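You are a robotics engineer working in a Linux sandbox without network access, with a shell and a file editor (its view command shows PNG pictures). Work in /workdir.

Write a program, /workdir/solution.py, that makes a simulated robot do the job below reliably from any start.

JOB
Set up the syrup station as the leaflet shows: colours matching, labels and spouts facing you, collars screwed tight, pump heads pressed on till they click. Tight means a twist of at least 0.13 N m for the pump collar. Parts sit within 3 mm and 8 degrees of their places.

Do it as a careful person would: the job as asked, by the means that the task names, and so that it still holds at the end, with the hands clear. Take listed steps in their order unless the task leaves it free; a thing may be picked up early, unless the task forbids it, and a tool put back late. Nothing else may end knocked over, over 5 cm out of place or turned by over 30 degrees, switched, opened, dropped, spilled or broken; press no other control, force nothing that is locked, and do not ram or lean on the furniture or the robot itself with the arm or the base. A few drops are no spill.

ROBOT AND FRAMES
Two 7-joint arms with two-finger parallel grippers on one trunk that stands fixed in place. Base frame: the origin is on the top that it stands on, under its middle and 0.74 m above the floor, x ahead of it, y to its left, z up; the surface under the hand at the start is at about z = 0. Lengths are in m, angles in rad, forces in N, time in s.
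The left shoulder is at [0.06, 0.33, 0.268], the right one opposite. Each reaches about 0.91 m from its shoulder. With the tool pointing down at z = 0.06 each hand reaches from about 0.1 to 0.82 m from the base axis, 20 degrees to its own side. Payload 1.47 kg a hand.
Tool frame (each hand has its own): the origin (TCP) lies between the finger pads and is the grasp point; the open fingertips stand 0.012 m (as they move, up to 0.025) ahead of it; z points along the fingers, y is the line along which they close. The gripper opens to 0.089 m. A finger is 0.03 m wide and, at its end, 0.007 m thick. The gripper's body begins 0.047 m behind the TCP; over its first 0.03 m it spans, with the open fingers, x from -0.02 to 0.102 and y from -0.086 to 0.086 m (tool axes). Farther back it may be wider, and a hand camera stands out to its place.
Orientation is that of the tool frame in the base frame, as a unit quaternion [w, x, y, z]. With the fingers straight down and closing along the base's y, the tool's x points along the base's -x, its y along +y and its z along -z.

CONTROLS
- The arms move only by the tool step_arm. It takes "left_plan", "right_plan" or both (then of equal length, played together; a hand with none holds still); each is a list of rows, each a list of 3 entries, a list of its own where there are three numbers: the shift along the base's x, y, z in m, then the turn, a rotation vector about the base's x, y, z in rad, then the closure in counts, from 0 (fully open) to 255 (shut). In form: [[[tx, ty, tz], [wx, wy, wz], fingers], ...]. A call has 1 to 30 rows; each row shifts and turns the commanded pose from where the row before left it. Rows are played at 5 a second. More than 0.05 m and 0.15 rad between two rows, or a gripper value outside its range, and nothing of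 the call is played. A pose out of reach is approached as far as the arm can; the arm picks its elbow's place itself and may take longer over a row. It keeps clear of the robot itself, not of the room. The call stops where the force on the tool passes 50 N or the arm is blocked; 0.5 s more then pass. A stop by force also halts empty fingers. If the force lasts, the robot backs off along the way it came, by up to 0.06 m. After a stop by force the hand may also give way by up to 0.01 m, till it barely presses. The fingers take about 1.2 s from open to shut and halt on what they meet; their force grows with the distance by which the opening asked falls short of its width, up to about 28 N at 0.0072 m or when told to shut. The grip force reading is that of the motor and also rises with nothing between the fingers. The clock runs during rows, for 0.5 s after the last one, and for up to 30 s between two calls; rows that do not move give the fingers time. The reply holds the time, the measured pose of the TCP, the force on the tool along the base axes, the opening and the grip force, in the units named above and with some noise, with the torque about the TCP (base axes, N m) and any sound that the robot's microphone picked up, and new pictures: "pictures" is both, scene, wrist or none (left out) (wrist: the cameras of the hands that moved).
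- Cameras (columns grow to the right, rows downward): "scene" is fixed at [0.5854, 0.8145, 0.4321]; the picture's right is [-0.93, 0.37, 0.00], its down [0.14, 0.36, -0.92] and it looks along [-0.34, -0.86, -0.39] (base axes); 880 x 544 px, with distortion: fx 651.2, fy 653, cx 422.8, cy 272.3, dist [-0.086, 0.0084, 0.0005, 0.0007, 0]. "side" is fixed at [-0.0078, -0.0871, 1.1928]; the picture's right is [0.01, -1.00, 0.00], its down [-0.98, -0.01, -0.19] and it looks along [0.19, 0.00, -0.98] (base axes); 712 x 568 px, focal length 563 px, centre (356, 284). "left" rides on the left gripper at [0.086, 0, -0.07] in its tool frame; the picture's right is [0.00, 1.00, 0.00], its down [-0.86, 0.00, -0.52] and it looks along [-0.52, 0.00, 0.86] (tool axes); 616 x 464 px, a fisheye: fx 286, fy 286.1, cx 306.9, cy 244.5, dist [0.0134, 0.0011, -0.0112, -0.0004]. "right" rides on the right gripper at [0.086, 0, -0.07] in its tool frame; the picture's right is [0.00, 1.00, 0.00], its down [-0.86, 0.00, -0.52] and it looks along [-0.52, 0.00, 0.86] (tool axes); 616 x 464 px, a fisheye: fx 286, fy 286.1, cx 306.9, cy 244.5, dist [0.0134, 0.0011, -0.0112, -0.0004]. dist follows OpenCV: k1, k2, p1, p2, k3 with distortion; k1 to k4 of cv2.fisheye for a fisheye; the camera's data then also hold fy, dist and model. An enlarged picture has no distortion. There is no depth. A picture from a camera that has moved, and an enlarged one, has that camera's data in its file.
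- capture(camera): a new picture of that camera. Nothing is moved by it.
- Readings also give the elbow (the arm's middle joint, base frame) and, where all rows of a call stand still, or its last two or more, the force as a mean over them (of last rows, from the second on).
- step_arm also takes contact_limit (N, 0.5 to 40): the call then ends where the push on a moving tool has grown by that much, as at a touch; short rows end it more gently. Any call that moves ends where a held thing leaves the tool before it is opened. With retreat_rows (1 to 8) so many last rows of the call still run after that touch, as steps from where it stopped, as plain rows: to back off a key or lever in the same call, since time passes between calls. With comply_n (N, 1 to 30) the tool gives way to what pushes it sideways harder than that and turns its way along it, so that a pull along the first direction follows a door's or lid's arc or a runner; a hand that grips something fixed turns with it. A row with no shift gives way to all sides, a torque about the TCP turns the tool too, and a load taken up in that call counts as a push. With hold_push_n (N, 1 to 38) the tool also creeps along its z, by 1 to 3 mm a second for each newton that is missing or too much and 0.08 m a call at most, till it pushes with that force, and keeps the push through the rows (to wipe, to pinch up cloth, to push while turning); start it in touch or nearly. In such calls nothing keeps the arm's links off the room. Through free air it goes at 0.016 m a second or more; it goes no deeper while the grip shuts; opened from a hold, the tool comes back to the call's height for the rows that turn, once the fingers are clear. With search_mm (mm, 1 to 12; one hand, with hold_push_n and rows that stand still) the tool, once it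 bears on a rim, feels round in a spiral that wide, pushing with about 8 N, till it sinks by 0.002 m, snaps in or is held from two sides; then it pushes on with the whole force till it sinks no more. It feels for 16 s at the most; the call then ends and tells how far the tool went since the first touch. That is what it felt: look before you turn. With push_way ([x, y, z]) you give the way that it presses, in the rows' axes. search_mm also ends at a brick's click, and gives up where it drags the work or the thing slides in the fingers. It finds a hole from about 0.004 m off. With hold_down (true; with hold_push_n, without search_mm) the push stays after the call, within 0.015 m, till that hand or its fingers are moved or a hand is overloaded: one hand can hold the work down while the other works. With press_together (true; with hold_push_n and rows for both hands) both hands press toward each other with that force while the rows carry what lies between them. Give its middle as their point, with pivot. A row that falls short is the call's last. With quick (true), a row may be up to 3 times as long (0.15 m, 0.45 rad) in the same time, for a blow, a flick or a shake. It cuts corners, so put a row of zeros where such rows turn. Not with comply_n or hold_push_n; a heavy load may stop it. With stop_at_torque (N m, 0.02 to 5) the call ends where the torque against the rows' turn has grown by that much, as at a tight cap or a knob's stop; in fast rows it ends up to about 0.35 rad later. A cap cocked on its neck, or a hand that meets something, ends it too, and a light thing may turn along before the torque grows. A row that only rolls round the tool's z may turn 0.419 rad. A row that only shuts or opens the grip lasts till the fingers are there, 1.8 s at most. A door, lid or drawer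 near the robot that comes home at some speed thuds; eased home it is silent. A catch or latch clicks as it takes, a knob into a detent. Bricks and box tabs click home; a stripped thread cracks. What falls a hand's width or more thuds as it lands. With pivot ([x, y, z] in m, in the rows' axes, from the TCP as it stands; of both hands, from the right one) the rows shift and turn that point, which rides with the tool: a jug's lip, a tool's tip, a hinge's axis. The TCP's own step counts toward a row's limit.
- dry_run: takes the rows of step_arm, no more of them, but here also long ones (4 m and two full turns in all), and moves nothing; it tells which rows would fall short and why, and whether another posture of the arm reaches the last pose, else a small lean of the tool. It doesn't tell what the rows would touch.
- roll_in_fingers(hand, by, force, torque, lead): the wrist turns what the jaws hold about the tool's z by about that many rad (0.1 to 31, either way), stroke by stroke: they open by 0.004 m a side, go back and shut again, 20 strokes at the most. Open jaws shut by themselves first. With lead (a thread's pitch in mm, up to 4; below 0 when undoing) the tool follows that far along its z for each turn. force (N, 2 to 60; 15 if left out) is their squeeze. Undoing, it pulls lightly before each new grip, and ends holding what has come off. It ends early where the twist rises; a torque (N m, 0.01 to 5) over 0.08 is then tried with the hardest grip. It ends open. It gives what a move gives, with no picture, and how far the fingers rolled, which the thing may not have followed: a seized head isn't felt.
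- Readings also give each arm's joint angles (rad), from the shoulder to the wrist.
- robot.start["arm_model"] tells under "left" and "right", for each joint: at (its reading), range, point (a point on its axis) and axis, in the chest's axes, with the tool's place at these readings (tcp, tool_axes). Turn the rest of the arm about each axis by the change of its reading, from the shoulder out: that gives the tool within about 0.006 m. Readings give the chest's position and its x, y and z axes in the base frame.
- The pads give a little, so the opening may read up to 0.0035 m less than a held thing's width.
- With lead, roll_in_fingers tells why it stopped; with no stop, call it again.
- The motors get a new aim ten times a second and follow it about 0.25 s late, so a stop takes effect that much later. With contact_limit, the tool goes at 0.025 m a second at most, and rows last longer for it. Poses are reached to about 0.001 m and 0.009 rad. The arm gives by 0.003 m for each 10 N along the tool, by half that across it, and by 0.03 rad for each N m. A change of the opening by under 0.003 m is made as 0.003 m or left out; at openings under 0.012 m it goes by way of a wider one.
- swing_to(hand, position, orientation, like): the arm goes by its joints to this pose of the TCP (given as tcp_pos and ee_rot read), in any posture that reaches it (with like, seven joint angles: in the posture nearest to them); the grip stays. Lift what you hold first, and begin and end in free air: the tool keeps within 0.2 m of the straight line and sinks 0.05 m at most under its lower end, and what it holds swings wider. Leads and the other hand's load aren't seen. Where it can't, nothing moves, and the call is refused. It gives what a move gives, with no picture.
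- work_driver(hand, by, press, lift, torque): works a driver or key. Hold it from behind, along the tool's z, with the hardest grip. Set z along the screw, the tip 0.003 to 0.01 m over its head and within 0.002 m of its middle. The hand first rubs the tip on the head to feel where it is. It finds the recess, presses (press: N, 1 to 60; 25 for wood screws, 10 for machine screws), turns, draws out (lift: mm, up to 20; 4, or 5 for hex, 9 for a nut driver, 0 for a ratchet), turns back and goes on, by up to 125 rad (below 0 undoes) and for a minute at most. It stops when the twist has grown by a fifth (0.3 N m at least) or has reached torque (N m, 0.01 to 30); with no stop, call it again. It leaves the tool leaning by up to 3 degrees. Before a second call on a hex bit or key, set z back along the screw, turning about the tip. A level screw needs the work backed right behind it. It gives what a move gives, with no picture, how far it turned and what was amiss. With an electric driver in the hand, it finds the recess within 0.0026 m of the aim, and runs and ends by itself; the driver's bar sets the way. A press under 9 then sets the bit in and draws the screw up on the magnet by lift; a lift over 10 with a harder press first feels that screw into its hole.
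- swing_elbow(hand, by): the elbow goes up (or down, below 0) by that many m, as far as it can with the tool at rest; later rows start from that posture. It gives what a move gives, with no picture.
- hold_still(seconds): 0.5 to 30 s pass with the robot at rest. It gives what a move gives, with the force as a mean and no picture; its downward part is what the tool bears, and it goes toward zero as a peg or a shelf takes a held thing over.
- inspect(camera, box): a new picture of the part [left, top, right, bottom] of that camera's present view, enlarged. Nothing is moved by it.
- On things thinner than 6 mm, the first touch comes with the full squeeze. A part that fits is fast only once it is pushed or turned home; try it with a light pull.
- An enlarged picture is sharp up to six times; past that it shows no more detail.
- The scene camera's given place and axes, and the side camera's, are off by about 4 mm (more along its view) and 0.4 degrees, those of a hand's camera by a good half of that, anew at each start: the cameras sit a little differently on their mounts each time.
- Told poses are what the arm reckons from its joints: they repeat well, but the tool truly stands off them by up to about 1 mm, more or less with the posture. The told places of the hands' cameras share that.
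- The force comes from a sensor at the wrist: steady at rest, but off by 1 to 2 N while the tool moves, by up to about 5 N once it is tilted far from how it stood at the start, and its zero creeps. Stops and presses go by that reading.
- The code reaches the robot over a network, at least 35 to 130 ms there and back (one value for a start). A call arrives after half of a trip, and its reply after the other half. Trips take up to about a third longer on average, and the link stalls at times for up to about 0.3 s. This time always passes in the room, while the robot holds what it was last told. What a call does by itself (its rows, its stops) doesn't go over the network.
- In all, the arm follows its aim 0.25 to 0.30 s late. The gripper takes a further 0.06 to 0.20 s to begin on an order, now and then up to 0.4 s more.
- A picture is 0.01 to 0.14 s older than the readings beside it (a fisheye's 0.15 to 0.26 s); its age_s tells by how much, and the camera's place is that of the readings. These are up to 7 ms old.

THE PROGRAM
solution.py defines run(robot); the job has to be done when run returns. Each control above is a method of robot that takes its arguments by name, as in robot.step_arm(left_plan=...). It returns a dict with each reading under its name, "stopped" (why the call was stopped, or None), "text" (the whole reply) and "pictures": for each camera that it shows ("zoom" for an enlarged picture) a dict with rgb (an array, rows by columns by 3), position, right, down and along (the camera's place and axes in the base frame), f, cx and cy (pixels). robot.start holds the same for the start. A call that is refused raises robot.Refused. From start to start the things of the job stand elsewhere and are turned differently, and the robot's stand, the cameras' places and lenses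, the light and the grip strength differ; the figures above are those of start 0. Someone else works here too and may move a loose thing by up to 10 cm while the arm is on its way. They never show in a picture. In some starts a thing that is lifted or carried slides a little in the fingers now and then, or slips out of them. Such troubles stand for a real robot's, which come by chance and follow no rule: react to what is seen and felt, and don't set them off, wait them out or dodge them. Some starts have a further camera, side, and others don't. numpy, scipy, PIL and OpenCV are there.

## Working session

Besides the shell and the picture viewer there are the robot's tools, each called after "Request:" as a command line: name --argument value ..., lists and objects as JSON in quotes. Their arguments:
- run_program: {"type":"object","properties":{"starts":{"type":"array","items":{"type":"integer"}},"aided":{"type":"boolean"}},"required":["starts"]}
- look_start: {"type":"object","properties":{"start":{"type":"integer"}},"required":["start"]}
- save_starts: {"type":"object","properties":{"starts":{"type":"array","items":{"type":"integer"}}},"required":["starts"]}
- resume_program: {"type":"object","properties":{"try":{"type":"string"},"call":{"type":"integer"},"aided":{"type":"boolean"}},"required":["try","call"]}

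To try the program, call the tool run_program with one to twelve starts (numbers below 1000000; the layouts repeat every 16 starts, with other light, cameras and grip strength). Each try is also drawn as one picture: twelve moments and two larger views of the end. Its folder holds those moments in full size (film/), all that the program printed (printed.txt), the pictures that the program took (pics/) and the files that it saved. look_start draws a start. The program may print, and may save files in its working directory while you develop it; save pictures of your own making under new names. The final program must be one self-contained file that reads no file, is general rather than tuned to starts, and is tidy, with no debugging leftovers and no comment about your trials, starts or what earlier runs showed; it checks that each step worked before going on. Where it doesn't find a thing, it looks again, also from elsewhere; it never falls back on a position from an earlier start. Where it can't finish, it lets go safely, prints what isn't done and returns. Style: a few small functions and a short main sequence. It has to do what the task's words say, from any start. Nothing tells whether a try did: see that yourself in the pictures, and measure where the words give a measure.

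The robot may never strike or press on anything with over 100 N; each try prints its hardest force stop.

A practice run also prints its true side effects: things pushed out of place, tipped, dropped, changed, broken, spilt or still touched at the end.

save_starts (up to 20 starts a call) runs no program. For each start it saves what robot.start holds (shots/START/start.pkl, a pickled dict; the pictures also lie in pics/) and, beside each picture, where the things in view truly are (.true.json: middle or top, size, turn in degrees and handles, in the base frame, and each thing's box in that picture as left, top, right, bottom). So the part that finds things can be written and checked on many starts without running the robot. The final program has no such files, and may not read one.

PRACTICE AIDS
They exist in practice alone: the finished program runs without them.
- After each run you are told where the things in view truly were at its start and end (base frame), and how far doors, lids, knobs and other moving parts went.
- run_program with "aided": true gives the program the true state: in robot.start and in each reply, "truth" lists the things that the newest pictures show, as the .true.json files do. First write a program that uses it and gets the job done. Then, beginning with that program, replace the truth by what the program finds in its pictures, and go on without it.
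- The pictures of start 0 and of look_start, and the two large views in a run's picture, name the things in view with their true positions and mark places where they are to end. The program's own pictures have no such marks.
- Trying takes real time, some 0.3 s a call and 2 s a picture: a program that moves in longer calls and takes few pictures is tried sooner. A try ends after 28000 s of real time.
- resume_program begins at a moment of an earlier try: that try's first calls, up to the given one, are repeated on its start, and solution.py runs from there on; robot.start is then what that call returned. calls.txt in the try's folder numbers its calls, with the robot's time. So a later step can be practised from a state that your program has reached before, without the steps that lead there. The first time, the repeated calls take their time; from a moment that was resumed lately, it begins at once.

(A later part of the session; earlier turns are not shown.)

```bash
. /workdir/dev/env; cd /workdir; cat src/1_*.py src/2_*.py src/3_*.py
```

```text
"""Sets up the syrup station: pan, grate, bottles, pumps, collars and heads, in the leaflet's order.

Poses are 4 x 4 matrices in the base frame. A part's own frame has its origin under its middle and,
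once it is in its place, the rack's axes: x to the back, y to the left, z up.
"""
from collections import namedtuple
from contextlib import suppress
from functools import cache, cached_property
from itertools import islice, pairwise, product

import cv2
import numpy as np
from scipy.ndimage import gaussian_filter, maximum_filter
from scipy.sparse.csgraph import dijkstra
from scipy.spatial import ConvexHull
from scipy.spatial.transform import Rotation


class Failed(Exception):
    """A step did not work, but may be tried again."""


class Stuck(Exception):
    """The job can't be finished."""


# ---------------------------------------------------------------- geometry

FAR = 0.045  # a gap that needs no closer look


def pose(x=0.0, y=0.0, z=0.0, yaw=0.0, pitch=0.0, roll=0.0):
    T = np.eye(4)
    if yaw or pitch or roll:
        T[:3, :3] = Rotation.from_euler("ZYX", [yaw, pitch, roll]).as_matrix()
    T[:3, 3] = x, y, z
    return T


def nudge(step):
    """The pose that shifts by step[:3] and turns by the rotation vector step[3:]."""
    T = np.eye(4)
    T[:3, :3] = Rotation.from_rotvec(step[3:]).as_matrix()
    T[:3, 3] = step[:3]
    return T


def downward(x, y, z, yaw, pitch=0.0):
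    """A tool pose with the fingers down and the camera looking along yaw; pitch tips the fingers that way."""
    return pose(x, y, z, yaw, np.pi - pitch)


def raised(T, height):
    return pose(z=height) @ T


def heading(T):
    return np.arctan2(T[1, 0], T[0, 0])


def apply(T, points):
    return points @ np.swapaxes(T[..., :3, :3], -1, -2) + T[..., None, :3, 3]


inverse = np.linalg.inv
norm = np.linalg.norm


def misfit(A, B, distance, angle):
    """Whether two poses lie further apart than this."""
    return norm(A[:3, 3] - B[:3, 3]) > distance or Rotation.from_matrix(A[:3, :3].T @ B[:3, :3]).magnitude() > angle


class Solid:
    """A box between two corners (mm) with its upright edges rounded off. Its profile gives heights and insets there."""

    def __init__(self, low, high, radius=0, at=np.eye(4), profile=None):
        self.low, self.high, self.radius, self.at = np.array(low, float), np.array(high, float), radius, at
        self.profile = profile or [(low[2], 0), (high[2], 0)]
        self.half = (self.high - self.low) / 2000
        self.frame = at @ pose(*(self.low + self.high) / 2000)
        self.bounds = self.frame[:3, 3] + np.outer([-1, 1], np.abs(self.frame[:3, :3]) @ self.half)

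    def moved(self, T):
        return Solid(self.low, self.high, self.radius, T @ self.at, self.profile)

    def grown(self, margin):
        return Solid(self.low - margin, self.high + margin, self.radius, self.at)

    def local(self, points):
        return (points - self.frame[:3, 3]) @ self.frame[:3, :3]

    def distance(self, points):
        radius = self.radius / 1000
        x, y, z = np.moveaxis(np.abs(self.local(points)) - self.half + [radius, radius, 0], -1, 0)
        side = np.hypot(np.maximum(x, 0), np.maximum(y, 0)) + np.minimum(np.maximum(x, y), 0) - radius
        return np.hypot(np.maximum(side, 0), np.maximum(z, 0)) + np.minimum(np.maximum(side, z), 0)

    def hides(self, points, eye):
        """Which of the points lie in or behind it, seen from the eye."""
        start = self.local(eye)
        ray = self.local(points) - start + 1e-12
        a, b = (-self.half - start) / ray, (self.half - start) / ray
        enter, leave = np.minimum(a, b).max(-1), np.maximum(a, b).min(-1)
        return (enter < leave) & (enter < 1) & (leave > 0)

    def ring(self, height, inset=0):
        """Points round it at this height (mm), anticlockwise and this far in from its sides."""
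        radius = max(self.radius - inset, 0.01) / 1000
        angles = np.pi / 2 * (np.arange(4)[:, None] + np.linspace(0.02, 0.98, 12 if self.radius else 1)).ravel()
        ways = np.c_[np.cos(angles), np.sin(angles)]
        flat = np.sign(ways) * (self.half[:2] - inset / 1000 - radius) + radius * ways
        return apply(self.frame, np.c_[flat, np.full(len(flat), (height - self.low[2]) / 1000 - self.half[2])])

    def corners(self):
        return np.vstack([self.ring(*level) for level in self.profile])

    def skin(self, spacing=0.012):
        """Points spread over its surface."""
        axes = [np.linspace(-h, h, int(np.ceil(2 * h / spacing)) + 1) for h in self.half]
        grid = np.array(list(product(*axes)))
        grid = grid[np.isclose(np.abs(grid), self.half).any(1)]
        core = np.clip(grid[:, :2], self.radius / 1000 - self.half[:2], self.half[:2] - self.radius / 1000)
        bulge = grid[:, :2] - core
        grid[:, :2] = core + bulge * np.minimum(1, self.radius / 1000 / (norm(bulge, axis=1, keepdims=True) + 1e-12))
        return apply(self.frame, grid)


def block(x, y, bottom, top, radius=0, at=np.eye(4), profile=None):
    return Solid((-x, -y, bottom), (x, y, top), radius, at, profile)


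def cylinder(radius, bottom, top, at=np.eye(4), bevel=0):
    return block(radius, radius, bottom, top, radius, at, [(bottom, 0), (top - bevel, 0), (top, bevel)])


def gaps(clouds, solids, radii=0.0):
    """How far each cloud of points (or balls) keeps from each solid: a row for each cloud, FAR at most."""
    low, high = clouds.min(1) - np.max(radii) - FAR, clouds.max(1) + np.max(radii) + FAR
    bounds = np.array([solid.bounds for solid in solids])
    near = ((low[:, None] < bounds[:, 1]) & (high[:, None] > bounds[:, 0])).all(2)
    table = np.full(near.shape, FAR)
    for column in np.flatnonzero(near.any(0)):
        table[near[:, column], column] = (solids[column].distance(clouds[near[:, column]]) - radii).min(1)
    return np.minimum(table, FAR)


def gap(points, solids):
    """The distance from each point to the nearest solid."""
    return np.min([solid.distance(points) for solid in solids], 0)


# ---------------------------------------------------------------- arms

OPEN = 0.0888
SHOULDERS = {"left": np.array([0.06, 0.33]), "right": np.array([0.06, -0.33])}
MAST = [cylinder(48, 0, 90), Solid((-90, -28, 88), (78, 28, 115)), cylinder(20, 0, 900, pose(z=0.1, pitch=-0.25))]
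COLUMNS = [cylinder(*size, pose(*at)) for at in SHOULDERS.values() for size in ((64, 0, 9), (50, 0, 170), (62, 170, 330))]
PLUGS = [Solid((-95, -30, 0), (-40, 30, 60), 10, pose(*at)) for at in SHOULDERS.values()]
TRUNK = MAST + COLUMNS + PLUGS
BARRED = [cylinder(*size, pose(*at)) for at in SHOULDERS.values() for size in ((71, 0, 170), (77, 170, 330))]  # to the hands
# Balls that cover an arm: the joint that each lies by, two joint axes, how far it lies along these, and its radius (mm).
BALLS = np.array([(1, 1, 2, *ball) for ball in ((65, 0, 60), (70, 60, 55), (55, 120, 55), (0, 160, 60), (0, 230, 55))]
                 + [(3, 3, 4, *ball) for ball in ((0, 0, 80), (-65, 0, 55))]
                 + [(5, 3, 4, *ball) for ball in ((-65, -290, 55), (-45, -240, 55), (0, -230, 55), (0, -175, 50))]
                 + [(5, 5, 4, *ball) for ball in ((-35, -125, 45), (-75, -70, 40), (-70, 0, 48), (0, 0, 52))]
                 + [(6, 5, 6, *ball) for ball in ((0, -115, 52), (0, -60, 48), (0, -10, 44))])


def fingertip(width):
    """How far the fingertips stand ahead of the TCP at this opening."""
    return np.interp(width, [0, 0.028, 0.052, 0.07, OPEN], [0.025, 0.0245, 0.022, 0.018, 0.012])


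def hand_solids(width):
    """The gripper in the tool frame: four finger pieces, then linkage, body and camera."""
    w, tip = width * 500, fingertip(width) * 1000
    fingers = [Solid((-15, min(s * w, s * (w + thick)), tip - back), (15, max(s * w, s * (w + thick)), tip - front))
               for s in (-1, 1) for thick, back, front in ((7, 12.5, 0), (12.5, 52, 12.5))]
    links = [Solid((-12, min(s * w, s * (w + 28)), tip - 68), (12, max(s * w, s * (w + 28)), tip - 52)) for s in (-1, 1)]
    return fingers + links + [Solid((-8, -55 - 0.7 * w, tip - 100), (8, 55 + 0.7 * w, tip - 68)),
                              Solid((-29, -52, -150), (29, 52, -47), 15), Solid((-60, -20, -135), (-29, 20, -88)),
                              Solid((29, -6, -140), (72, 6, -100)), Solid((72, -17, -107), (110, 17, -58))]


@cache
def hand_skin(width):
    return np.vstack([solid.skin(0.006 if index < 4 else 0.015) for index, solid in enumerate(hand_solids(width))])


class Arm:
    """One arm: its kinematics and its moves."""

    def __init__(self, robot, side):
        self.robot, self.side = robot, side
        model = {key: np.array(value) for key, value in robot.start["arm_model"][side].items()}
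        self.zero, self.limits, self.axes = model["at"], model["range"], model["axis"]
        self.points = model["point"] + robot.start["chest position"]
        self.home = np.eye(4)
        self.home[:3] = np.c_[model["tool_axes"].T, model["tcp"] + robot.start["chest position"]]
        self.twists = np.zeros((7, 4, 4))
        self.twists[:, :3, :3] = np.cross(np.eye(3), self.axes[:, None])
        self.twists[:, :3, 3] = np.cross(self.points, self.axes)
        self.closure, self.way_out = 0, None
        self.load, self.rest, self.patience = None, None, 0  # what it holds, how that lay, and the setbacks it may have
        self.grasp = self.first_grasp = None  # the pose of the load in the tool frame: now, and when it was taken
        self.read(robot.start)
        self.aim = self.tool
        self.lens = robot.start["pictures"][side]
        self.mount = inverse(self.tool) @ camera_pose(self.lens)
        self.mount_error = np.eye(4)

    def forward(self, joints):
        """Tool poses, joint places and joint axes for rows of joint angles."""
        T, places, axes = np.tile(np.eye(4), (len(joints), 1, 1)), [], []
        for twist, point, axis, angle in zip(self.twists, self.points, self.axes, (joints - self.zero).T):
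            places.append(T[:, :3, :3] @ point + T[:, :3, 3])
            axes.append(T[:, :3, :3] @ axis)
            angle = angle[:, None, None]
            T = T @ (np.eye(4) + np.sin(angle) * twist + (1 - np.cos(angle)) * (twist @ twist))
        return T @ self.home, np.stack(places, 1), np.stack(axes, 1)

    def posture(self, tools, swivel):
        """Rough joint angles for these tool poses, with the elbow up and swung aside by the swivel."""
        joints = np.tile([0, 0, swivel, 1.9, 0, 1.2, 0], (len(tools), 1))
        x, y = (tools[:, :2, 3] - SHOULDERS[self.side]).T
        joints[:, 0] = np.arctan2(y, x) * np.sign(self.axes[0, 2]) - swivel
        turn = inverse(self.forward(joints)[0]) @ tools
        roll = np.arctan2(turn[:, 1, 0] - turn[:, 0, 1], turn[:, 0, 0] + turn[:, 1, 1])
        joints[:, 6] = roll * np.sign(self.axes[6] @ self.home[:3, 2])
        return joints

    def solve(self, tools, joints):
        """Joint angles for tool poses, near the given ones, and how far they keep from their ends (-1: out of reach)."""
        joints = joints.copy()
        for _ in range(20):
            T, places, axes = self.forward(joints)
            error = np.c_[tools[:, :3, 3] - T[:, :3, 3], 0.15 * np.cross(T[:, :3, :3], tools[:, :3, :3], axis=1).sum(2)]
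            J = np.concatenate([np.cross(axes, T[:, None, :3, 3] - places), 0.3 * axes], 2)
            J[:, 2] = 0
            step = (J @ np.linalg.solve(J.swapaxes(1, 2) @ J + 1e-4 * np.eye(6), error[..., None]))[..., 0]
            joints += step / np.maximum(1, np.abs(step).max(1, keepdims=True) / 0.4)
        joints[:, 6] = (joints[:, 6] + np.pi) % (2 * np.pi) - np.pi
        slack = np.minimum(joints - self.limits[:, 0], self.limits[:, 1] - joints)
        slack[:, 3] = np.minimum(slack[:, 3], joints[:, 3] - 0.55)  # the elbow is straight a little below this
        return joints, np.where(norm(error, axis=1) < 3e-4, slack.min(1), -1)

    def balls(self, joints):
        """The centres of the balls that cover the links, for rows of joint angles."""
        _, places, axes = self.forward(joints)
        joint, across, along = BALLS[:, :3].T
        shifts = BALLS[:, 3:4] * axes[:, across] + BALLS[:, 4:5] * axes[:, along]
        return places[:, joint] + np.sign(self.axes[0, 2]) * shifts / 1000

    def links(self, joints, margin=0):
        return [block(radius, radius, -radius, radius, radius, pose(*point))
                for point, radius in zip(self.balls(joints[None])[0], BALLS[:, 5] + margin)]

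    def body(self, joints, margin=0):
        tool = self.forward(joints[None])[0][0]
        return [solid.moved(tool).grown(margin / 2) for solid in hand_solids(self.width)] + self.links(joints, margin)

    def link_gaps(self, joints, obstacles):
        """How far the links keep from each obstacle, for rows of joint angles."""
        return gaps(self.balls(joints)[:, 4:], obstacles, BALLS[4:, 5] / 1000)

    def gaps(self, joints, skin, obstacles):
        """How far the links and these points on the tool keep from each obstacle, for rows of joint angles."""
        return np.minimum(gaps(apply(self.forward(joints)[0], skin), obstacles), self.link_gaps(joints, obstacles))

    def read(self, reply):
        self.tool = np.eye(4)
        self.tool[:3, :3] = Rotation.from_quat(np.roll(reply[f"{self.side}_ee_rot"], -1)).as_matrix()
        self.tool[:3, 3] = reply[f"{self.side}_tcp_pos"]
        self.joints = np.array(reply[f"{self.side}_joint angles"])
        self.width = reply[f"{self.side}_gripper_width"]
        self.force = np.array(reply[f"{self.side}_contact_force"])
        if self.load:
            self.load.pose = self.tool @ self.grasp
        return reply

    def rows_between(self, start, target, step):
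        shift = target[:3, 3] - start[:3, 3]
        spin = Rotation.from_matrix(target[:3, :3] @ start[:3, :3].T).as_rotvec()
        count = max(1, int(np.ceil(max(norm(shift), norm(spin) / 4) / step)))
        return [[(shift / count).tolist(), (spin / count).tolist(), self.closure]] * count

    def play(self, rows, **options):
        return self.read(self.robot.step_arm(**{f"{self.side}_plan": rows}, **options))

    def move(self, target, step=0.03, **options):
        """Goes straight to the pose, step metres a row. Tells whether it got there."""
        rows = self.rows_between(self.aim, target, step)
        for first in range(0, len(rows), 30):
            reply = self.play(rows[first:first + 30], **options)
            if reply["stopped"] or "out of reach" in reply["text"]:
                self.aim = self.tool
                return False
        self.aim = target
        return True

    def swing(self, joints):
        target = self.forward(joints[None])[0][0]
        reply = self.read(self.robot.swing_to(
            hand=self.side, position=target[:3, 3].tolist(), like=joints.tolist(),
            orientation=np.roll(Rotation.from_matrix(target[:3, :3]).as_quat(), 1).tolist()))
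        self.aim = self.tool if reply["stopped"] else target
        if reply["stopped"]:
            raise Failed(f"the {self.side} arm was stopped on its way: {reply['stopped']}")

    def jaws(self, width):
        self.closure = int(np.clip(round(255 * (1 - width / OPEN)), 0, 255))
        self.play([[[0, 0, 0], [0, 0, 0], self.closure]])

    def push(self, force, rows=1, **options):
        """Creeps down till the tool bears with this force."""
        reply = self.play([[[0, 0, 0], [0, 0, 0], self.closure]] * rows, hold_push_n=force, push_way=[0, 0, -1], **options)
        self.aim = self.tool
        return reply

    def settle(self):
        self.read(self.robot.hold_still(seconds=0.5))


# ---------------------------------------------------------------- the things of the job

COLOURS = ("red", "green", "yellow")
POCKETS = [pose(0.0353, y, 0.010) for y in (0.088, 0, -0.088)]
RECESS = pose(-0.044, 0, 0.010)
HOLDERS = [pose(0.0655, y, 0.100) for y in (0.075, 0, -0.075)]
SHAPES = {
    "rack": [block(78, 140, 0, 16), Solid((-8, -140, 0), (78, 140, 42))],
    "stand": [block(87.5, 110, 0, 10), Solid((47, -110, 10), (84, 110, 100))]
    + [cylinder(3, 10, 19, pose(-0.031, y)) for y in (-0.075, 0, 0.075)],
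    "leaflet": [block(1, 210, 8, 306, at=pose(-0.101, pitch=0.524)),
                Solid((-50, -210, 0), (97, 210, 85)), Solid((2, -210, 0), (70, 210, 175))],
    "pan": [block(26, 120, 0, 2)] + [block(1.4, 120, 0, 15.7, at=pose(x)) for x in (-0.0245, 0.0245)]
    + [block(26, 1.4, 0, 15.7, at=pose(y=y)) for y in (-0.1185, 0.1185)],
    "grate": [block(22, 116, 15, 20)] + [block(2, 116, 0, 20, at=pose(x)) for x in (-0.02, 0.02)],
    "bottle": [block(28, 28, 0, 103.5, 8, profile=[(0, 2), (2.5, 0), (86, 0), (92, 2), (103.5, 14.5)]), cylinder(13.3, 103.5, 122)],
    "pump": [cylinder(13.5, 0, 4), cylinder(9, 4, 18), cylinder(6.2, 18, 29), cylinder(4.5, 29, 39, bevel=1.3),
             cylinder(8.3, -39, 0), cylinder(3, -88, -39)],
    "collar": [cylinder(17.75, 0, 17, bevel=2.2)],
    "head": [cylinder(14, 14, 27, bevel=2), cylinder(7.5, 0, 14), cylinder(3.5, 12, 48, pose(z=0.0198, pitch=-np.pi / 2)),
             cylinder(3.5, 0, 12.5, pose(-0.048, 0, 0.0198, pitch=-2.39))],
}
OUTLINED = {"rack": 2, "stand": 2, "leaflet": 1, "pan": 0, "grate": 0, "bottle": 1, "pump": 6, "collar": 1, "head": 4}
HOLE = np.diag([1.0, -1, 1, 1])  # turns a rim inside out
UNDER = pose(roll=np.pi)  # puts a rim on the underside
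RIMS = {
    "rack": [block(29.1, 29.1, 0, 32, at=pocket) for pocket in POCKETS] + [block(27, 121.6, 0, 6, at=RECESS), SHAPES["rack"][1]],
    "pan": [block(25.8, 119.8, 0, 15.7, 3), block(25.8, 119.8, -1, 0, 3, UNDER)],
    "grate": [block(22, 116, 0, 20), block(22, 116, -1, 0, at=UNDER)]
    + [block(18, 4, 0, 20, at=pose(y=y) @ HOLE) for y in (-0.106, -0.092, 0.092, 0.106)],
    "bottle": [cylinder(13.5, 0, 122), cylinder(9.2, 0, 122)] * 2,  # the lip counts double: the glass has faint edges
    "pump": SHAPES["pump"][:4],
    "collar": [cylinder(9.7, 0, 17), cylinder(14.5, -1, 0, UNDER)],
    "head": [cylinder(12, 0, 27), cylinder(7.5, -1, 0, UNDER), cylinder(4.5, -1, 0, UNDER)],
}
ROUND, TRAYS = ("pump", "collar"), ("pan", "grate")
SYMMETRY = {"pan": 2, "grate": 2, "bottle": 4, "pump": 12, "collar": 12}
TONES = {"rack": "wood", "stand": "wood", "leaflet": "white", "pan": "cool", "grate": "cool", "pump": "white", "collar": "dark"}

# A hold: the part's width, the openings before and after, the fingertips' height on the part, the hand's turns,
# the places on it (ahead of and aside from its middle), and how far above its final place the part is let go.
Hold = namedtuple("Hold", "width opening release tips yaws places spare", defaults=(range(0, 360, 30), [(0, 0)], 0))
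ALONG = (-0.018, -0.045, -0.075, 0.03, 0.07)  # behind a tray's middle, the camera has its near end in view
HOLDS = {
    "pan": Hold(0.003, 0.024, 0.016, 0.0055, (90, 270), list(product(ALONG, (-0.0245, 0.0245))), 0.0055),
    "grate": Hold(0.044, 0.0525, 0.049, 0.009, (90, 270), list(product(ALONG, [0])), 0.0105),
    "bottle": Hold(0.056, 0.078, 0.064, 0.066, (0, 90, 180, 270)),
    "pump": Hold(0.018, 0.036, 0.028, 0.006),
    "collar": Hold(0.0355, 0.054, 0.045, 0.0035, range(0, 360, 15), spare=0.006),
    "head": Hold(0.028, 0.046, 0.038, 0.014, (0, 180, 20, 160, 200, 340), spare=0.0095),
}
# A way to rest: the part's pose over a point on the table, and the hold from above. Apart from the upright one,
# these holds leave room for the other hand to take the part over.
Rest = namedtuple("Rest", "pose hold")
OFF_MIDDLE = (90, 270), [(ahead, 0) for ahead in (-0.025, 0.025, -0.06, 0.06)]
TUMBLED = {
    "pan": [Rest(pose(z=0.0157) @ UNDER, Hold(0.052, 0.07, 0.066, 0.0035, *OFF_MIDDLE))],
    "grate": [Rest(pose(z=0.02) @ UNDER, Hold(0.044, 0.062, 0.058, 0.005, *OFF_MIDDLE))],
    "bottle": [Rest(pose(-0.046, 0, 0.028, pitch=np.pi / 2), Hold(0.056, 0.078, 0.07, 0.018, (0, 180)))],
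    "pump": [Rest(pose(0.02, 0, 0.0135, pitch=1.45), Hold(0.0166, 0.036, 0.03, 0.0035, (0, 180)))],
    "collar": [Rest(pose(z=0.017) @ UNDER, Hold(0.0355, 0.054, 0.05, 0.005)),
               Rest(pose(-0.0085, 0, 0.01775, pitch=np.pi / 2), Hold(0.0355, 0.054, 0.05, 0.008, (0, 180)))],
    "head": [Rest(pose(z=0.027) @ UNDER, Hold(0.015, 0.034, 0.03, 0.0175))]
    + [Rest(pose(0.034, 0.0198 * np.sin(side * roll), z, 0, pitch, side * roll), Hold(0.007, 0.028, 0.022, 0.003, (0, 180)))
       for z, pitch, roll in ((0.007, -0.145, 1.166), (0.014, -0.19, np.pi / 2)) for side in (1, -1)],
}
RESTS = {kind: [Rest(np.eye(4), HOLDS.get(kind)), *TUMBLED.get(kind, ())] for kind in SHAPES}
FACES = [0, np.pi / 2, np.pi, -np.pi / 2]


class Thing:
    """A thing of the job. A part belongs at the pose seat in the frame of its base."""

    def __init__(self, kind, base=None, seat=None, colour=None):
        self.kind, self.base, self.seat, self.colour = kind, base, seat, colour
        self.tone = colour or TONES[kind]
        self.pose, self.found, self.placed, self.done, self.setbacks = None, False, False, False, 0
        self.share = 0  # how much of its outline was found when it was last measured
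        self.upset = False  # whether it may have fallen over
        self.faces = {}  # while a bottle's label is not known: for the turn of each face, the evidence that it bears it

    def __str__(self):
        return f"{self.colour} {self.kind}" if self.colour else self.kind

    def solids(self):
        return [] if self.pose is None else [solid.moved(self.pose) for solid in SHAPES[self.kind]]

    def skin(self):
        return apply(self.pose, skin_of(self.kind))

    def goal(self):
        return self.base.pose @ self.seat

    def loose(self):
        """Its pose when it is in its place, but not yet made fast."""
        return raised(self.goal(), {"collar": 0.006, "head": 0.0045}.get(self.kind, 0))

    def bases(self):
        return [self.base, *self.base.bases()] if self.base else []

    def landmark(self):
        """The thing that is measured to tell where this one is: for a tray in its place, the rack."""
        return self.bases()[-1] if self.placed and self.kind in TRAYS else self

    def is_seat(self, T):
        """Whether the pose T lies at the part's place, however it is turned."""
        offset = T[:3, 3] - self.goal()[:3, 3] if self.base and self.base.found else np.ones(3)
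        return norm(offset[:2]) < 0.012 and abs(offset[2]) < 0.012 and upright(T)

    def sits(self):
        """Whether the part is in its place and turned as it should be."""
        askew = min(abs(heading(inverse(self.goal() @ turn) @ self.pose)) for turn in turns(self.kind))
        return self.placed and (askew < 0.1 or self.kind in ROUND)


def upright(T):
    return T[2, 2] > 0.7


def lying(T):
    return abs(T[2, 2]) < 0.5


def rest_of(kind, T):
    return max(RESTS[kind], key=lambda rest: rest.pose[2, :3] @ T[2, :3])


@cache
def skin_of(kind):
    return np.vstack([solid.skin() for solid in SHAPES[kind]])


def turns(kind):
    """The turns about its upright axis that leave a part the same."""
    count = 1 if kind == "bottle" else SYMMETRY.get(kind, 1)
    return [pose(yaw=yaw) for yaw in np.arange(count) * 2 * np.pi / count]
```

```bash
. /workdir/dev/env; cd /workdir; cat src/4_*.py src/5_*.py
```

```text
# ---------------------------------------------------------------- pictures

def camera_pose(picture):
    T = np.eye(4)
    T[:3] = np.array([picture[key] for key in ("right", "down", "along", "position")]).T
    return T


class View:
    """A picture of a hand's camera, the camera's pose, and the solids that block its sight."""

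    def __init__(self, picture, camera, blinds, mount=None):
        self.picture, self.camera, self.blinds, self.tones = picture, camera, blinds, {}
        self.mount = camera if mount is None else mount
        self.eye = camera[:3, 3]
        self.size = np.array(picture["rgb"].shape[1::-1])

    def project(self, points):
        lens, local = self.picture, (points - self.eye) @ self.camera[:3, :3]
        if lens.get("model") == "fisheye":
            reach = np.hypot(local[..., :1], local[..., 1:2]) + 1e-9
            angle = np.arctan2(reach, local[..., 2:])
            flat = local[..., :2] / reach * angle * np.polyval([*lens["dist"][::-1], 1], np.minimum(angle, 1.2) ** 2)
        else:
            flat = local[..., :2] / np.maximum(local[..., 2:], 1e-3)
        return flat * [lens["f"], lens.get("fy", lens["f"])] + [lens["cx"], lens["cy"]]

    def shows(self, points, others=()):
        """Which points lie inside the picture with nothing known in front of them."""
        pixels, rays = self.project(points), (points - self.eye) / norm(points - self.eye, axis=-1, keepdims=True)
        seen = ((pixels > 3) & (pixels < self.size - 3)).all(-1) & (rays @ self.mount[:3, 2] > 0.52)
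        for solid in [*self.blinds, *others]:
            centre = solid.frame[:3, 3] - self.eye
            near = seen & ((rays @ centre) ** 2 > centre @ centre - solid.half @ solid.half)
            if near.any():
                seen[near] = ~solid.hides(points[near], self.eye)
        return seen

    @cached_property
    def rgb(self):
        return cv2.GaussianBlur(self.picture["rgb"].astype(np.float32), (0, 0), 0.8)

    def tone(self, name):
        if name not in self.tones:
            self.tones[name] = likeness(self.rgb, name)
        return self.tones[name]


def likeness(rgb, tone):
    """How much each pixel looks like this tone; 0.3 and more above the surroundings is a clear likeness."""
    red, green, blue = np.moveaxis(np.log(rgb + 8), 2, 0)
    warm, sallow = red - green - 0.18, green - blue - 0.19
    if tone == "cool":
        return 2 * np.clip(blue - red, -0.6, 0)
    hues = {"red": warm - sallow, "green": np.minimum(-warm, sallow - warm), "yellow": sallow - 2 * np.abs(warm)}
    coloured = np.clip(np.max(list(hues.values()), 0) - 0.15, 0, 0.3)
    if tone == "wood":
        return np.clip(2.5 * (warm + sallow), 0, 0.7) * (1 - coloured / 0.3)
    if tone == "dark":
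        return -np.maximum(red, green) - 2 * coloured
    return 1.5 * blue - 0.5 * red if tone == "white" else np.clip(hues[tone] - 0.1, 0, 0.6)


def sample(image, pixels):
    return cv2.remap(image, (pixels - 0.5).astype(np.float32), None, cv2.INTER_LINEAR, borderMode=cv2.BORDER_REPLICATE)


def spots(view, thing, rest, others):
    """Poses on the table at which the picture has the tone and shape of a thing that rests this way, the best first."""
    solids, skin = [solid.moved(rest) for solid in SHAPES[thing.kind]], apply(rest, skin_of(thing.kind))
    size, height = norm(skin[:, :2], axis=1).max(), skin[:, 2].max()
    cell = np.clip(size / 20, 0.003, 0.01)
    square = lambda half: np.stack(np.meshgrid(*[cell * np.arange(-int(half / cell), int(half / cell) + 1)] * 2, 0), -1)[:, :, 0]
    table, patch = square(0.5) + view.eye * [1, 1, 0], square(size + 5 * cell)
    layers, tone = {}, view.tone("dark" if thing.kind == "grate" else thing.tone)
    for level in (0.1 * height, 0.8 * height):
        points = table + [0, 0, level]
        seen = view.shows(points, others) & (norm(table - view.eye, axis=2) < 0.66 + size)
        layers[level] = np.float32(np.dstack([seen * sample(tone, view.project(points)), seen]))
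    yaws, contrasts = np.arange(0, 2 * np.pi / (SYMMETRY.get(thing.kind, 1) if upright(rest) else 1) - 0.1, 0.2), []
    for yaw in yaws:
        gaps = {level: gap(apply(pose(z=level, yaw=-yaw), patch), solids) / cell for level in layers}
        means = []
        for low, high in ((-np.inf, 0.3), (1, 4)):
            kernels = {level: np.float32((low < gaps[level]) & (gaps[level] < high)) for level in layers}
            sums = sum(cv2.filter2D(layers[level], -1, kernels[level], borderType=cv2.BORDER_CONSTANT) for level in layers)
            shown = sums[..., 1] / sum(kernel.sum() for kernel in kernels.values())
            means.append((sums[..., 0] / (sums[..., 1] + 1e-3), shown))
        (inside, shown), (around, shown_around) = means
        contrasts.append((inside - around) * (shown > 0.6) * (shown_around > 0.35) * np.sqrt(np.abs(shown)))
    best, turn = np.max(contrasts, 0), np.argmax(contrasts, 0)
    peaks = np.argwhere((best == maximum_filter(best, int(min(size, 0.035) / cell) + 5)) & (best > 0.05))
    return [pose(*table[i, j], yaws[turn[i, j]]) @ rest for i, j in sorted(peaks, key=lambda peak: -best[tuple(peak)])]


def trace(polygon, eye, spacing):
    """Points round a closed polygon, evenly spaced as seen from the eye, and its direction at each."""
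    sides, rays = np.roll(polygon, -1, 0) - polygon, polygon - eye
    lengths = norm(np.cross(sides, rays), axis=1) / norm(rays, axis=1) + 1e-12
    stops = np.arange(spacing / 2, lengths.sum(), spacing)
    side = np.searchsorted(np.cumsum(lengths), stops)
    ways = sides[side] / lengths[side, None]
    return polygon[side] + ways * (stops - np.cumsum(lengths)[side] + lengths[side])[:, None], ways


def outline(view, kind, T, others):
    """Points on the lines that a thing at pose T shows, their pixels and normals, and how much each counts without the tone."""
    solids = [solid.moved(T) for solid in SHAPES[kind]]
    spacing = max(norm(solids[0].half) / 30, 0.001)
    flatten = lambda points: (local := (points - view.eye) @ view.camera[:3, :3])[:, :2] / np.maximum(local[:, 2:], 0.01)
    clouds = [solid.corners() for solid in solids[:OUTLINED[kind]]]
    hulls = [ConvexHull(flatten(cloud), qhull_options="QJ") for cloud in clouds]
    lines = []
    for cloud, hull in zip(clouds, hulls):
        points, ways = trace(cloud[hull.vertices], view.eye, spacing)
        free = view.shows(points, solids[OUTLINED[kind]:] if kind == "bottle" else ())
        for other in hulls:
            free &= other is hull or (np.c_[flatten(points), free] @ other.equations.T).max(1) > -1e-4
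        lines.append((points[free], ways[free], np.full(free.sum(), float(kind == "pump"))))
    for rim in RIMS.get(kind, ()):
        points, ways = trace(rim.moved(T).ring(*rim.profile[-1])[::-1], view.eye, spacing)
        free = view.shows(points + 0.001 * (up := (T @ rim.at)[:3, 2]), solids) & ((view.eye - points) @ up > 0)
        lines.append((points[free], ways[free], np.full(free.sum(), np.inf if hulls else 0.4)))
    points, ways, credit = (np.concatenate(column) for column in zip(*lines))
    seen = view.shows(points, others)
    pixels = view.project(points[seen])
    normals = (view.project((points + 1e-4 * ways)[seen]) - pixels)[:, ::-1] * [1, -1]
    return apply(inverse(T), points[seen]), pixels, normals / (norm(normals, axis=1, keepdims=True) + 1e-12), credit[seen]


def edge_strength(view, tone, pixels, normals, credit, span):
    """How clear an edge, with the tone on its inner side, lies at each half pixel across the outline."""
    probes = pixels[:, None] + np.arange(-span - 3, span + 3.1, 0.5)[:, None] * normals[:, None]
    rgb, tone = sample(view.rgb, probes), sample(view.tone(tone), probes)
    change = norm(rgb[:, 8:-4] - rgb[:, 4:-8], axis=2) / (norm(rgb[:, 8:-4] + rgb[:, 4:-8], axis=2) / 2 + 20)
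    return np.sqrt(change) * np.clip(credit[:, None] + (tone[:, :-12] - tone[:, 12:]) / 0.25, 0, 1)


def search(strength, slopes, scale):
    """The step that brings the most points onto edges, by rounds of ever closer random guesses."""
    random, middle = np.random.default_rng(0), strength.shape[1] // 2
    steps = np.zeros((1, len(slopes)))
    for size in np.geomspace(1, 0.04, 6):
        steps = random.choice(steps, 1500) + scale * size * random.normal(size=(1500, len(slopes)))
        blurred = gaussian_filter(np.clip(strength - 0.15, 0, 0.25), (0, 1 + size * middle / 12))
        score = blurred[np.arange(len(blurred)), np.clip(middle + 2 * steps @ slopes, 0, 2 * middle).round().astype(int)].mean(1)
        steps = steps[np.argsort(0.004 * (steps ** 2).sum(1) - score / (score.max() + 1e-9))[:30]]
    return steps[0]


def nearest_edges(strength):
    """The offset (pixels) of the edge that each point most likely belongs to, and how clear that edge is."""
    offsets, rows = (np.arange(strength.shape[1]) - strength.shape[1] // 2) / 2, np.arange(len(strength))
    peaks = (strength >= maximum_filter(strength, (1, 5))) * strength
    best = (peaks * np.exp(-(offsets / offsets[-1]) ** 2))[:, 1:-1].argmax(1) + 1
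    before, at, after = (strength[rows, best + k] for k in (-1, 0, 1))
    shift = np.clip((after - before) / (2 * at - before - after + 1e-6), -1, 1) / 4
    return offsets[best] + shift, np.clip((peaks[rows, best] - 0.15) / 0.15, 0, 1)


def fit(views, thing, start, freedom, others=(), pivot=None, slop=np.zeros(6)):
    """Moves a thing from its start pose till its outline lies on the pictures' edges.

    freedom is the scatter of its pose along and about the pivot's axes, slop that of the camera on its mount.
    Gives the pose, the share of its outline in view that was found, and the correction of the mount.
    """
    pivot = pose(*start[:3, 3]) if pivot is None else pivot
    scatter, state = np.r_[freedom, slop], np.zeros(12)
    near = max(1.0, 0.0007 * views[0].picture["f"] / norm(start[:3, 3] - views[0].eye))

    def posed(state, view):
        shift = view.mount @ inverse(nudge((state * scatter)[6:])) @ inverse(view.mount)
        return shift @ pivot @ nudge((state * scatter)[:6]) @ inverse(pivot) @ start

    def across(view):
        points, pixels, normals, credit = outline(view, thing.kind, posed(state, view), others)
        moved = np.array([view.project(apply(posed(state + 1e-3 * unit, view), points)) for unit in np.eye(12)])
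        return pixels, normals, credit, ((moved - pixels) * normals).sum(2) / 1e-3

    for scale, tolerance in ((1, 0), (0.25, 0), (0, 1.5 * near), (0, near), (0, 0.7 * near)):
        lines = [across(view) for view in views]
        slopes = np.hstack([line[3] for line in lines])
        if slopes.shape[1] < 12:
            return start, 0.0, np.eye(4)
        span = np.ceil(3 * scale * norm(slopes, axis=0).max() + 2 * tolerance + 1)
        strength = np.vstack([edge_strength(view, thing.tone, *line[:3], span) for view, line in zip(views, lines) if len(line[0])])
        if scale:
            state += search(strength, slopes, scale)
            continue
        (offsets, clear), step = nearest_edges(strength), np.zeros(12)
        for _ in range(4):
            weights = clear / (1 + ((offsets - step @ slopes) / tolerance) ** 2) ** 2 / tolerance ** 2 / 4
            step = np.linalg.solve(slopes * weights @ slopes.T + np.eye(12), slopes * weights @ offsets - state)
        state += step
    share = np.mean(clear * (np.abs(offsets - step @ slopes) < near))
    return pivot @ nudge((state * scatter)[:6]) @ inverse(pivot) @ start, share, nudge((state * scatter)[6:])


# ---------------------------------------------------------------- the room and the ways through it

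TABLE = block(2000, 2000, -200, 0)
WALLS = [Solid((430, -2000, 0), (900, 2000, 2000)), Solid((-1400, -2000, 0), (-900, 2000, 2000)),
         Solid((-2000, 870, 0), (900, 1400, 2000)), Solid((-2000, -1400, 0), (900, -870, 2000))]
WORK_AREA = Solid((-370, -600, -1000), (330, 600, 1000))
VIEW_HEIGHT = 0.36
CHANCE = np.random.default_rng(0)
BERTH = 25  # the extra room (mm) that one arm gives to the links of the other


class Scene:
    """What is known of the room: the two arms and the things of the job."""

    def __init__(self, robot):
        self.robot = robot
        self.arms = [Arm(robot, side) for side in SHOULDERS]
        self.rack, self.stand, self.leaflet = Thing("rack"), Thing("stand"), Thing("leaflet")
        pan = Thing("pan", self.rack, RECESS)
        grate = Thing("grate", pan, pose(z=0.004))
        bottles = [Thing("bottle", self.rack, pocket, colour) for pocket, colour in zip(POCKETS, COLOURS)]
        self.pumps = [Thing("pump", bottle, pose(z=0.122)) for bottle in bottles]
        collars = [Thing("collar", pump, pose(z=-0.011)) for pump in self.pumps]
        heads = [Thing("head", pump, pose(z=0.0275), colour) for pump, colour in zip(self.pumps, COLOURS)]
        self.steps = [[pan], [grate], bottles, self.pumps, collars, heads]
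        self.things = [self.rack, self.stand, self.leaflet, *bottles, grate, pan, *self.pumps, *heads, *collars]
        self.active = min(self.arms, key=lambda arm: abs(arm.tool[1, 3]))
        self.tried, self.parked = [], {}

    def other(self, arm):
        return self.arms[arm is self.arms[0]]

    def holder(self, thing):
        return next((arm for arm in self.arms if arm.load is thing), None)

    def update(self, thing, T):
        """Notes where a thing is. What stands in it goes along."""
        shift = None if thing.pose is None else T @ inverse(thing.pose)
        thing.pose, thing.found = T, True
        for rider in self.things:
            if rider.base is thing and rider.placed:
                self.update(rider, shift @ rider.pose)
        if thing is self.rack and shift is None:
            self.parked = {self.other(arm): arm.body(berths(self, arm)[0], BERTH) for arm in self.arms}
        if thing is self.stand:
            for pump, holder in zip(self.pumps, HOLDERS):
                if shift is None or pump.found and upright(pump.pose) and not pump.placed and not self.holder(pump):
                    self.update(pump, T @ holder if shift is None else shift @ pump.pose)

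    def doubt(self, thing):
        """Notes that a thing is not where it was thought to be. If it has its place in the rack, that may have moved."""
        (self.rack if thing.placed else thing).found = False

    def solids(self, but=()):
        return [solid for thing in self.things if thing.found and thing not in but for solid in thing.solids()]

    def cover(self, *but):
        """The solids that may hide a thing."""
        return [solid for solid in self.solids(but) if solid.frame[2, 3] > 0.006]

    def fixtures(self):
        """The table, the robot's trunk, and the bounds that the arms keep within: narrow ones till the rack is found."""
        frames = [pose(0.2, y) for y in (-0.25, 0.25)] if self.rack.pose is None else [self.rack.pose]
        return [TABLE, *BARRED, *MAST, *PLUGS, *(wall.moved(frame) for frame in frames for wall in WALLS)]

    def partner(self, arm, margin=0):
        """The solids of the other arm as it stands."""
        return self.other(arm).body(self.other(arm).joints, margin)

    def free_height(self):
        """The height above which nothing on the table is in the way, apart from the leaflet."""
        tops = [thing.skin()[:, 2].max() for thing in self.things if thing.placed]
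        return max([0.14, *tops]) + 0.025


def sag(load):
    """How far a load's end may hang down between the jaws."""
    return 0.04 if load and load.kind in TRAYS else 0


def outer_skin(arm):
    """Points on the hand and on what it holds, in the tool frame."""
    held = [apply(arm.grasp, skin_of(arm.load.kind))] if arm.load else []
    return np.vstack([hand_skin(round(arm.width, 3))] + held)


def waypoints(arm, goal, count=500):
    """Postures to pass through on the way to the goal: raised, drawn in and rolled by chance, with the load upright."""
    seeds = arm.joints + np.clip(CHANCE.uniform(-0.4, 1.4, (count, 1)), 0, 1) * (goal - arm.joints)
    seeds[:, 6] = CHANCE.choice([*np.linspace(-2.6, 2.6, 12), *[arm.joints[6], goal[6]] * 8], count)
    tools = arm.forward(seeds)[0]
    held, last = (arm.grasp, arm.forward(goal[None])[0][0] @ arm.grasp) if arm.load else (np.eye(4), UNDER)
    tools[:, :3, :3] = Rotation.from_rotvec(np.cross((tools @ held)[:, :3, 2], last[:3, 2])).as_matrix() @ tools[:, :3, :3]
    reach = tools[:, :2, 3] - SHOULDERS[arm.side]
    radius = 0.17 + 0.6 * CHANCE.random((count, 1)) ** 2
    tools[:, :2, 3] -= reach * np.maximum(0, 1 - radius / norm(reach, axis=1, keepdims=True))
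    tools[:, 2, 3] = CHANCE.uniform(0.22, 0.64, count)
    joints, slack = arm.solve(tools, seeds)
    return joints[slack > 0.1]


def subdivide(start, end, step):
    return np.linspace(start, end, int(np.abs((end - start) * [1, 1, 1, 1, 1, 1, 0.4]).max() / step) + 2)[1:]


def free_postures(scene, arm, goal):
    """A test of which rows of joint angles keep clear of everything and tip no bottle, as far as the ends of the way do."""
    level = scene.free_height() + sag(arm.load) - 0.025 if scene.leaflet.found else 0.27
    obstacles = [block(2000, 2000, 0, 1000 * level), *scene.fixtures(), *scene.solids([arm.load]), *scene.partner(arm, BERTH)]
    skin, ends = outer_skin(arm)[::3], np.array([arm.joints, goal])
    here, there = arm.gaps(ends, skin, obstacles)
    there[1:] = np.maximum(there[1:], 0.005)
    margins = np.minimum(np.minimum(here, there), 0.025) - 0.005
    lean = lambda joints: (arm.forward(joints)[0] @ arm.grasp)[:, 2, 2] if arm.load and arm.load.kind == "bottle" else np.ones(1)
    lowest = lean(ends).min() - 0.07
    return lambda joints: (arm.gaps(joints, skin, obstacles) > margins).all(1) & (lean(joints) > lowest)


def routes(arm, goal, free):
    """Lists of joint angles that lead to the goal by free stretches, the shortest first."""
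    def passable(start, end):
        samples = subdivide(start, end, 0.04)
        return all(free(part).all() for part in (samples[::-8], samples))

    if not free(goal[None]).all():
        return
    if passable(arm.joints, goal):
        yield [arm.joints, goal]
    stops = waypoints(arm, goal)
    stops = np.vstack([arm.joints, goal, stops[free(stops)]])
    lengths = norm((stops[:, None] - stops) * [3, 3, 1, 3, 1, 1, 1], axis=2) ** 1.3 + 4
    lengths[0, 1] = np.inf
    known = cache(lambda a, b: passable(stops[a], stops[b]))
    for _ in range(1200):
        before, way = dijkstra(lengths, indices=0, return_predecessors=True)[1], [1]
        if before[1] < 0:
            return
        while way[0]:
            way.insert(0, before[way[0]])
        if not (blocked := [edge for edge in pairwise(way) if not known(*edge)]):
            yield stops[way]
        for a, b in blocked or pairwise(way):
            lengths[a, b] = lengths[b, a] = np.inf
            lengths[a] += 0.3
            lengths[:, b] += 0.3


def travel(scene, arm, goal):
    """Takes the arm through free air to these joint angles. Tells whether it found a way."""
    for refusals in range(3):
        way = next(islice(routes(arm, goal, free_postures(scene, arm, goal)), refusals, None), None)
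        if way is None:
            break
        with suppress(scene.robot.Refused):
            for joints in np.vstack([subdivide(start, end, 1.3) for start, end in pairwise(way)]):
                arm.swing(joints)
            return True
    return False


def berths(scene, arm):
    """Joint angles that hold the hand high and out of the way, the furthest turned aside first."""
    postures = np.array([[-angle, 0.2, 0, 0.75, 0, 2.2, roll] for angle in np.radians([165, 130, 90, 60, 30, 0, -30])
                         for roll in sorted((1.9, -1.9), key=lambda roll: abs(roll - arm.joints[6]))])
    return postures[arm.gaps(postures, hand_skin(OPEN)[::5], scene.fixtures()).min(1) > 0.025]


def park(scene, arm):
    if not any(norm(joints - arm.joints) < 0.3 or travel(scene, arm, joints) for joints in berths(scene, arm)):
        raise Failed(f"the {arm.side} arm can't make room")


def take_turn(scene, arm, joints):
    """Parks the other arm and takes this one to these joint angles. Tells whether it found a way."""
    park(scene, scene.other(arm))
    scene.active = arm
    return travel(scene, arm, joints)
```

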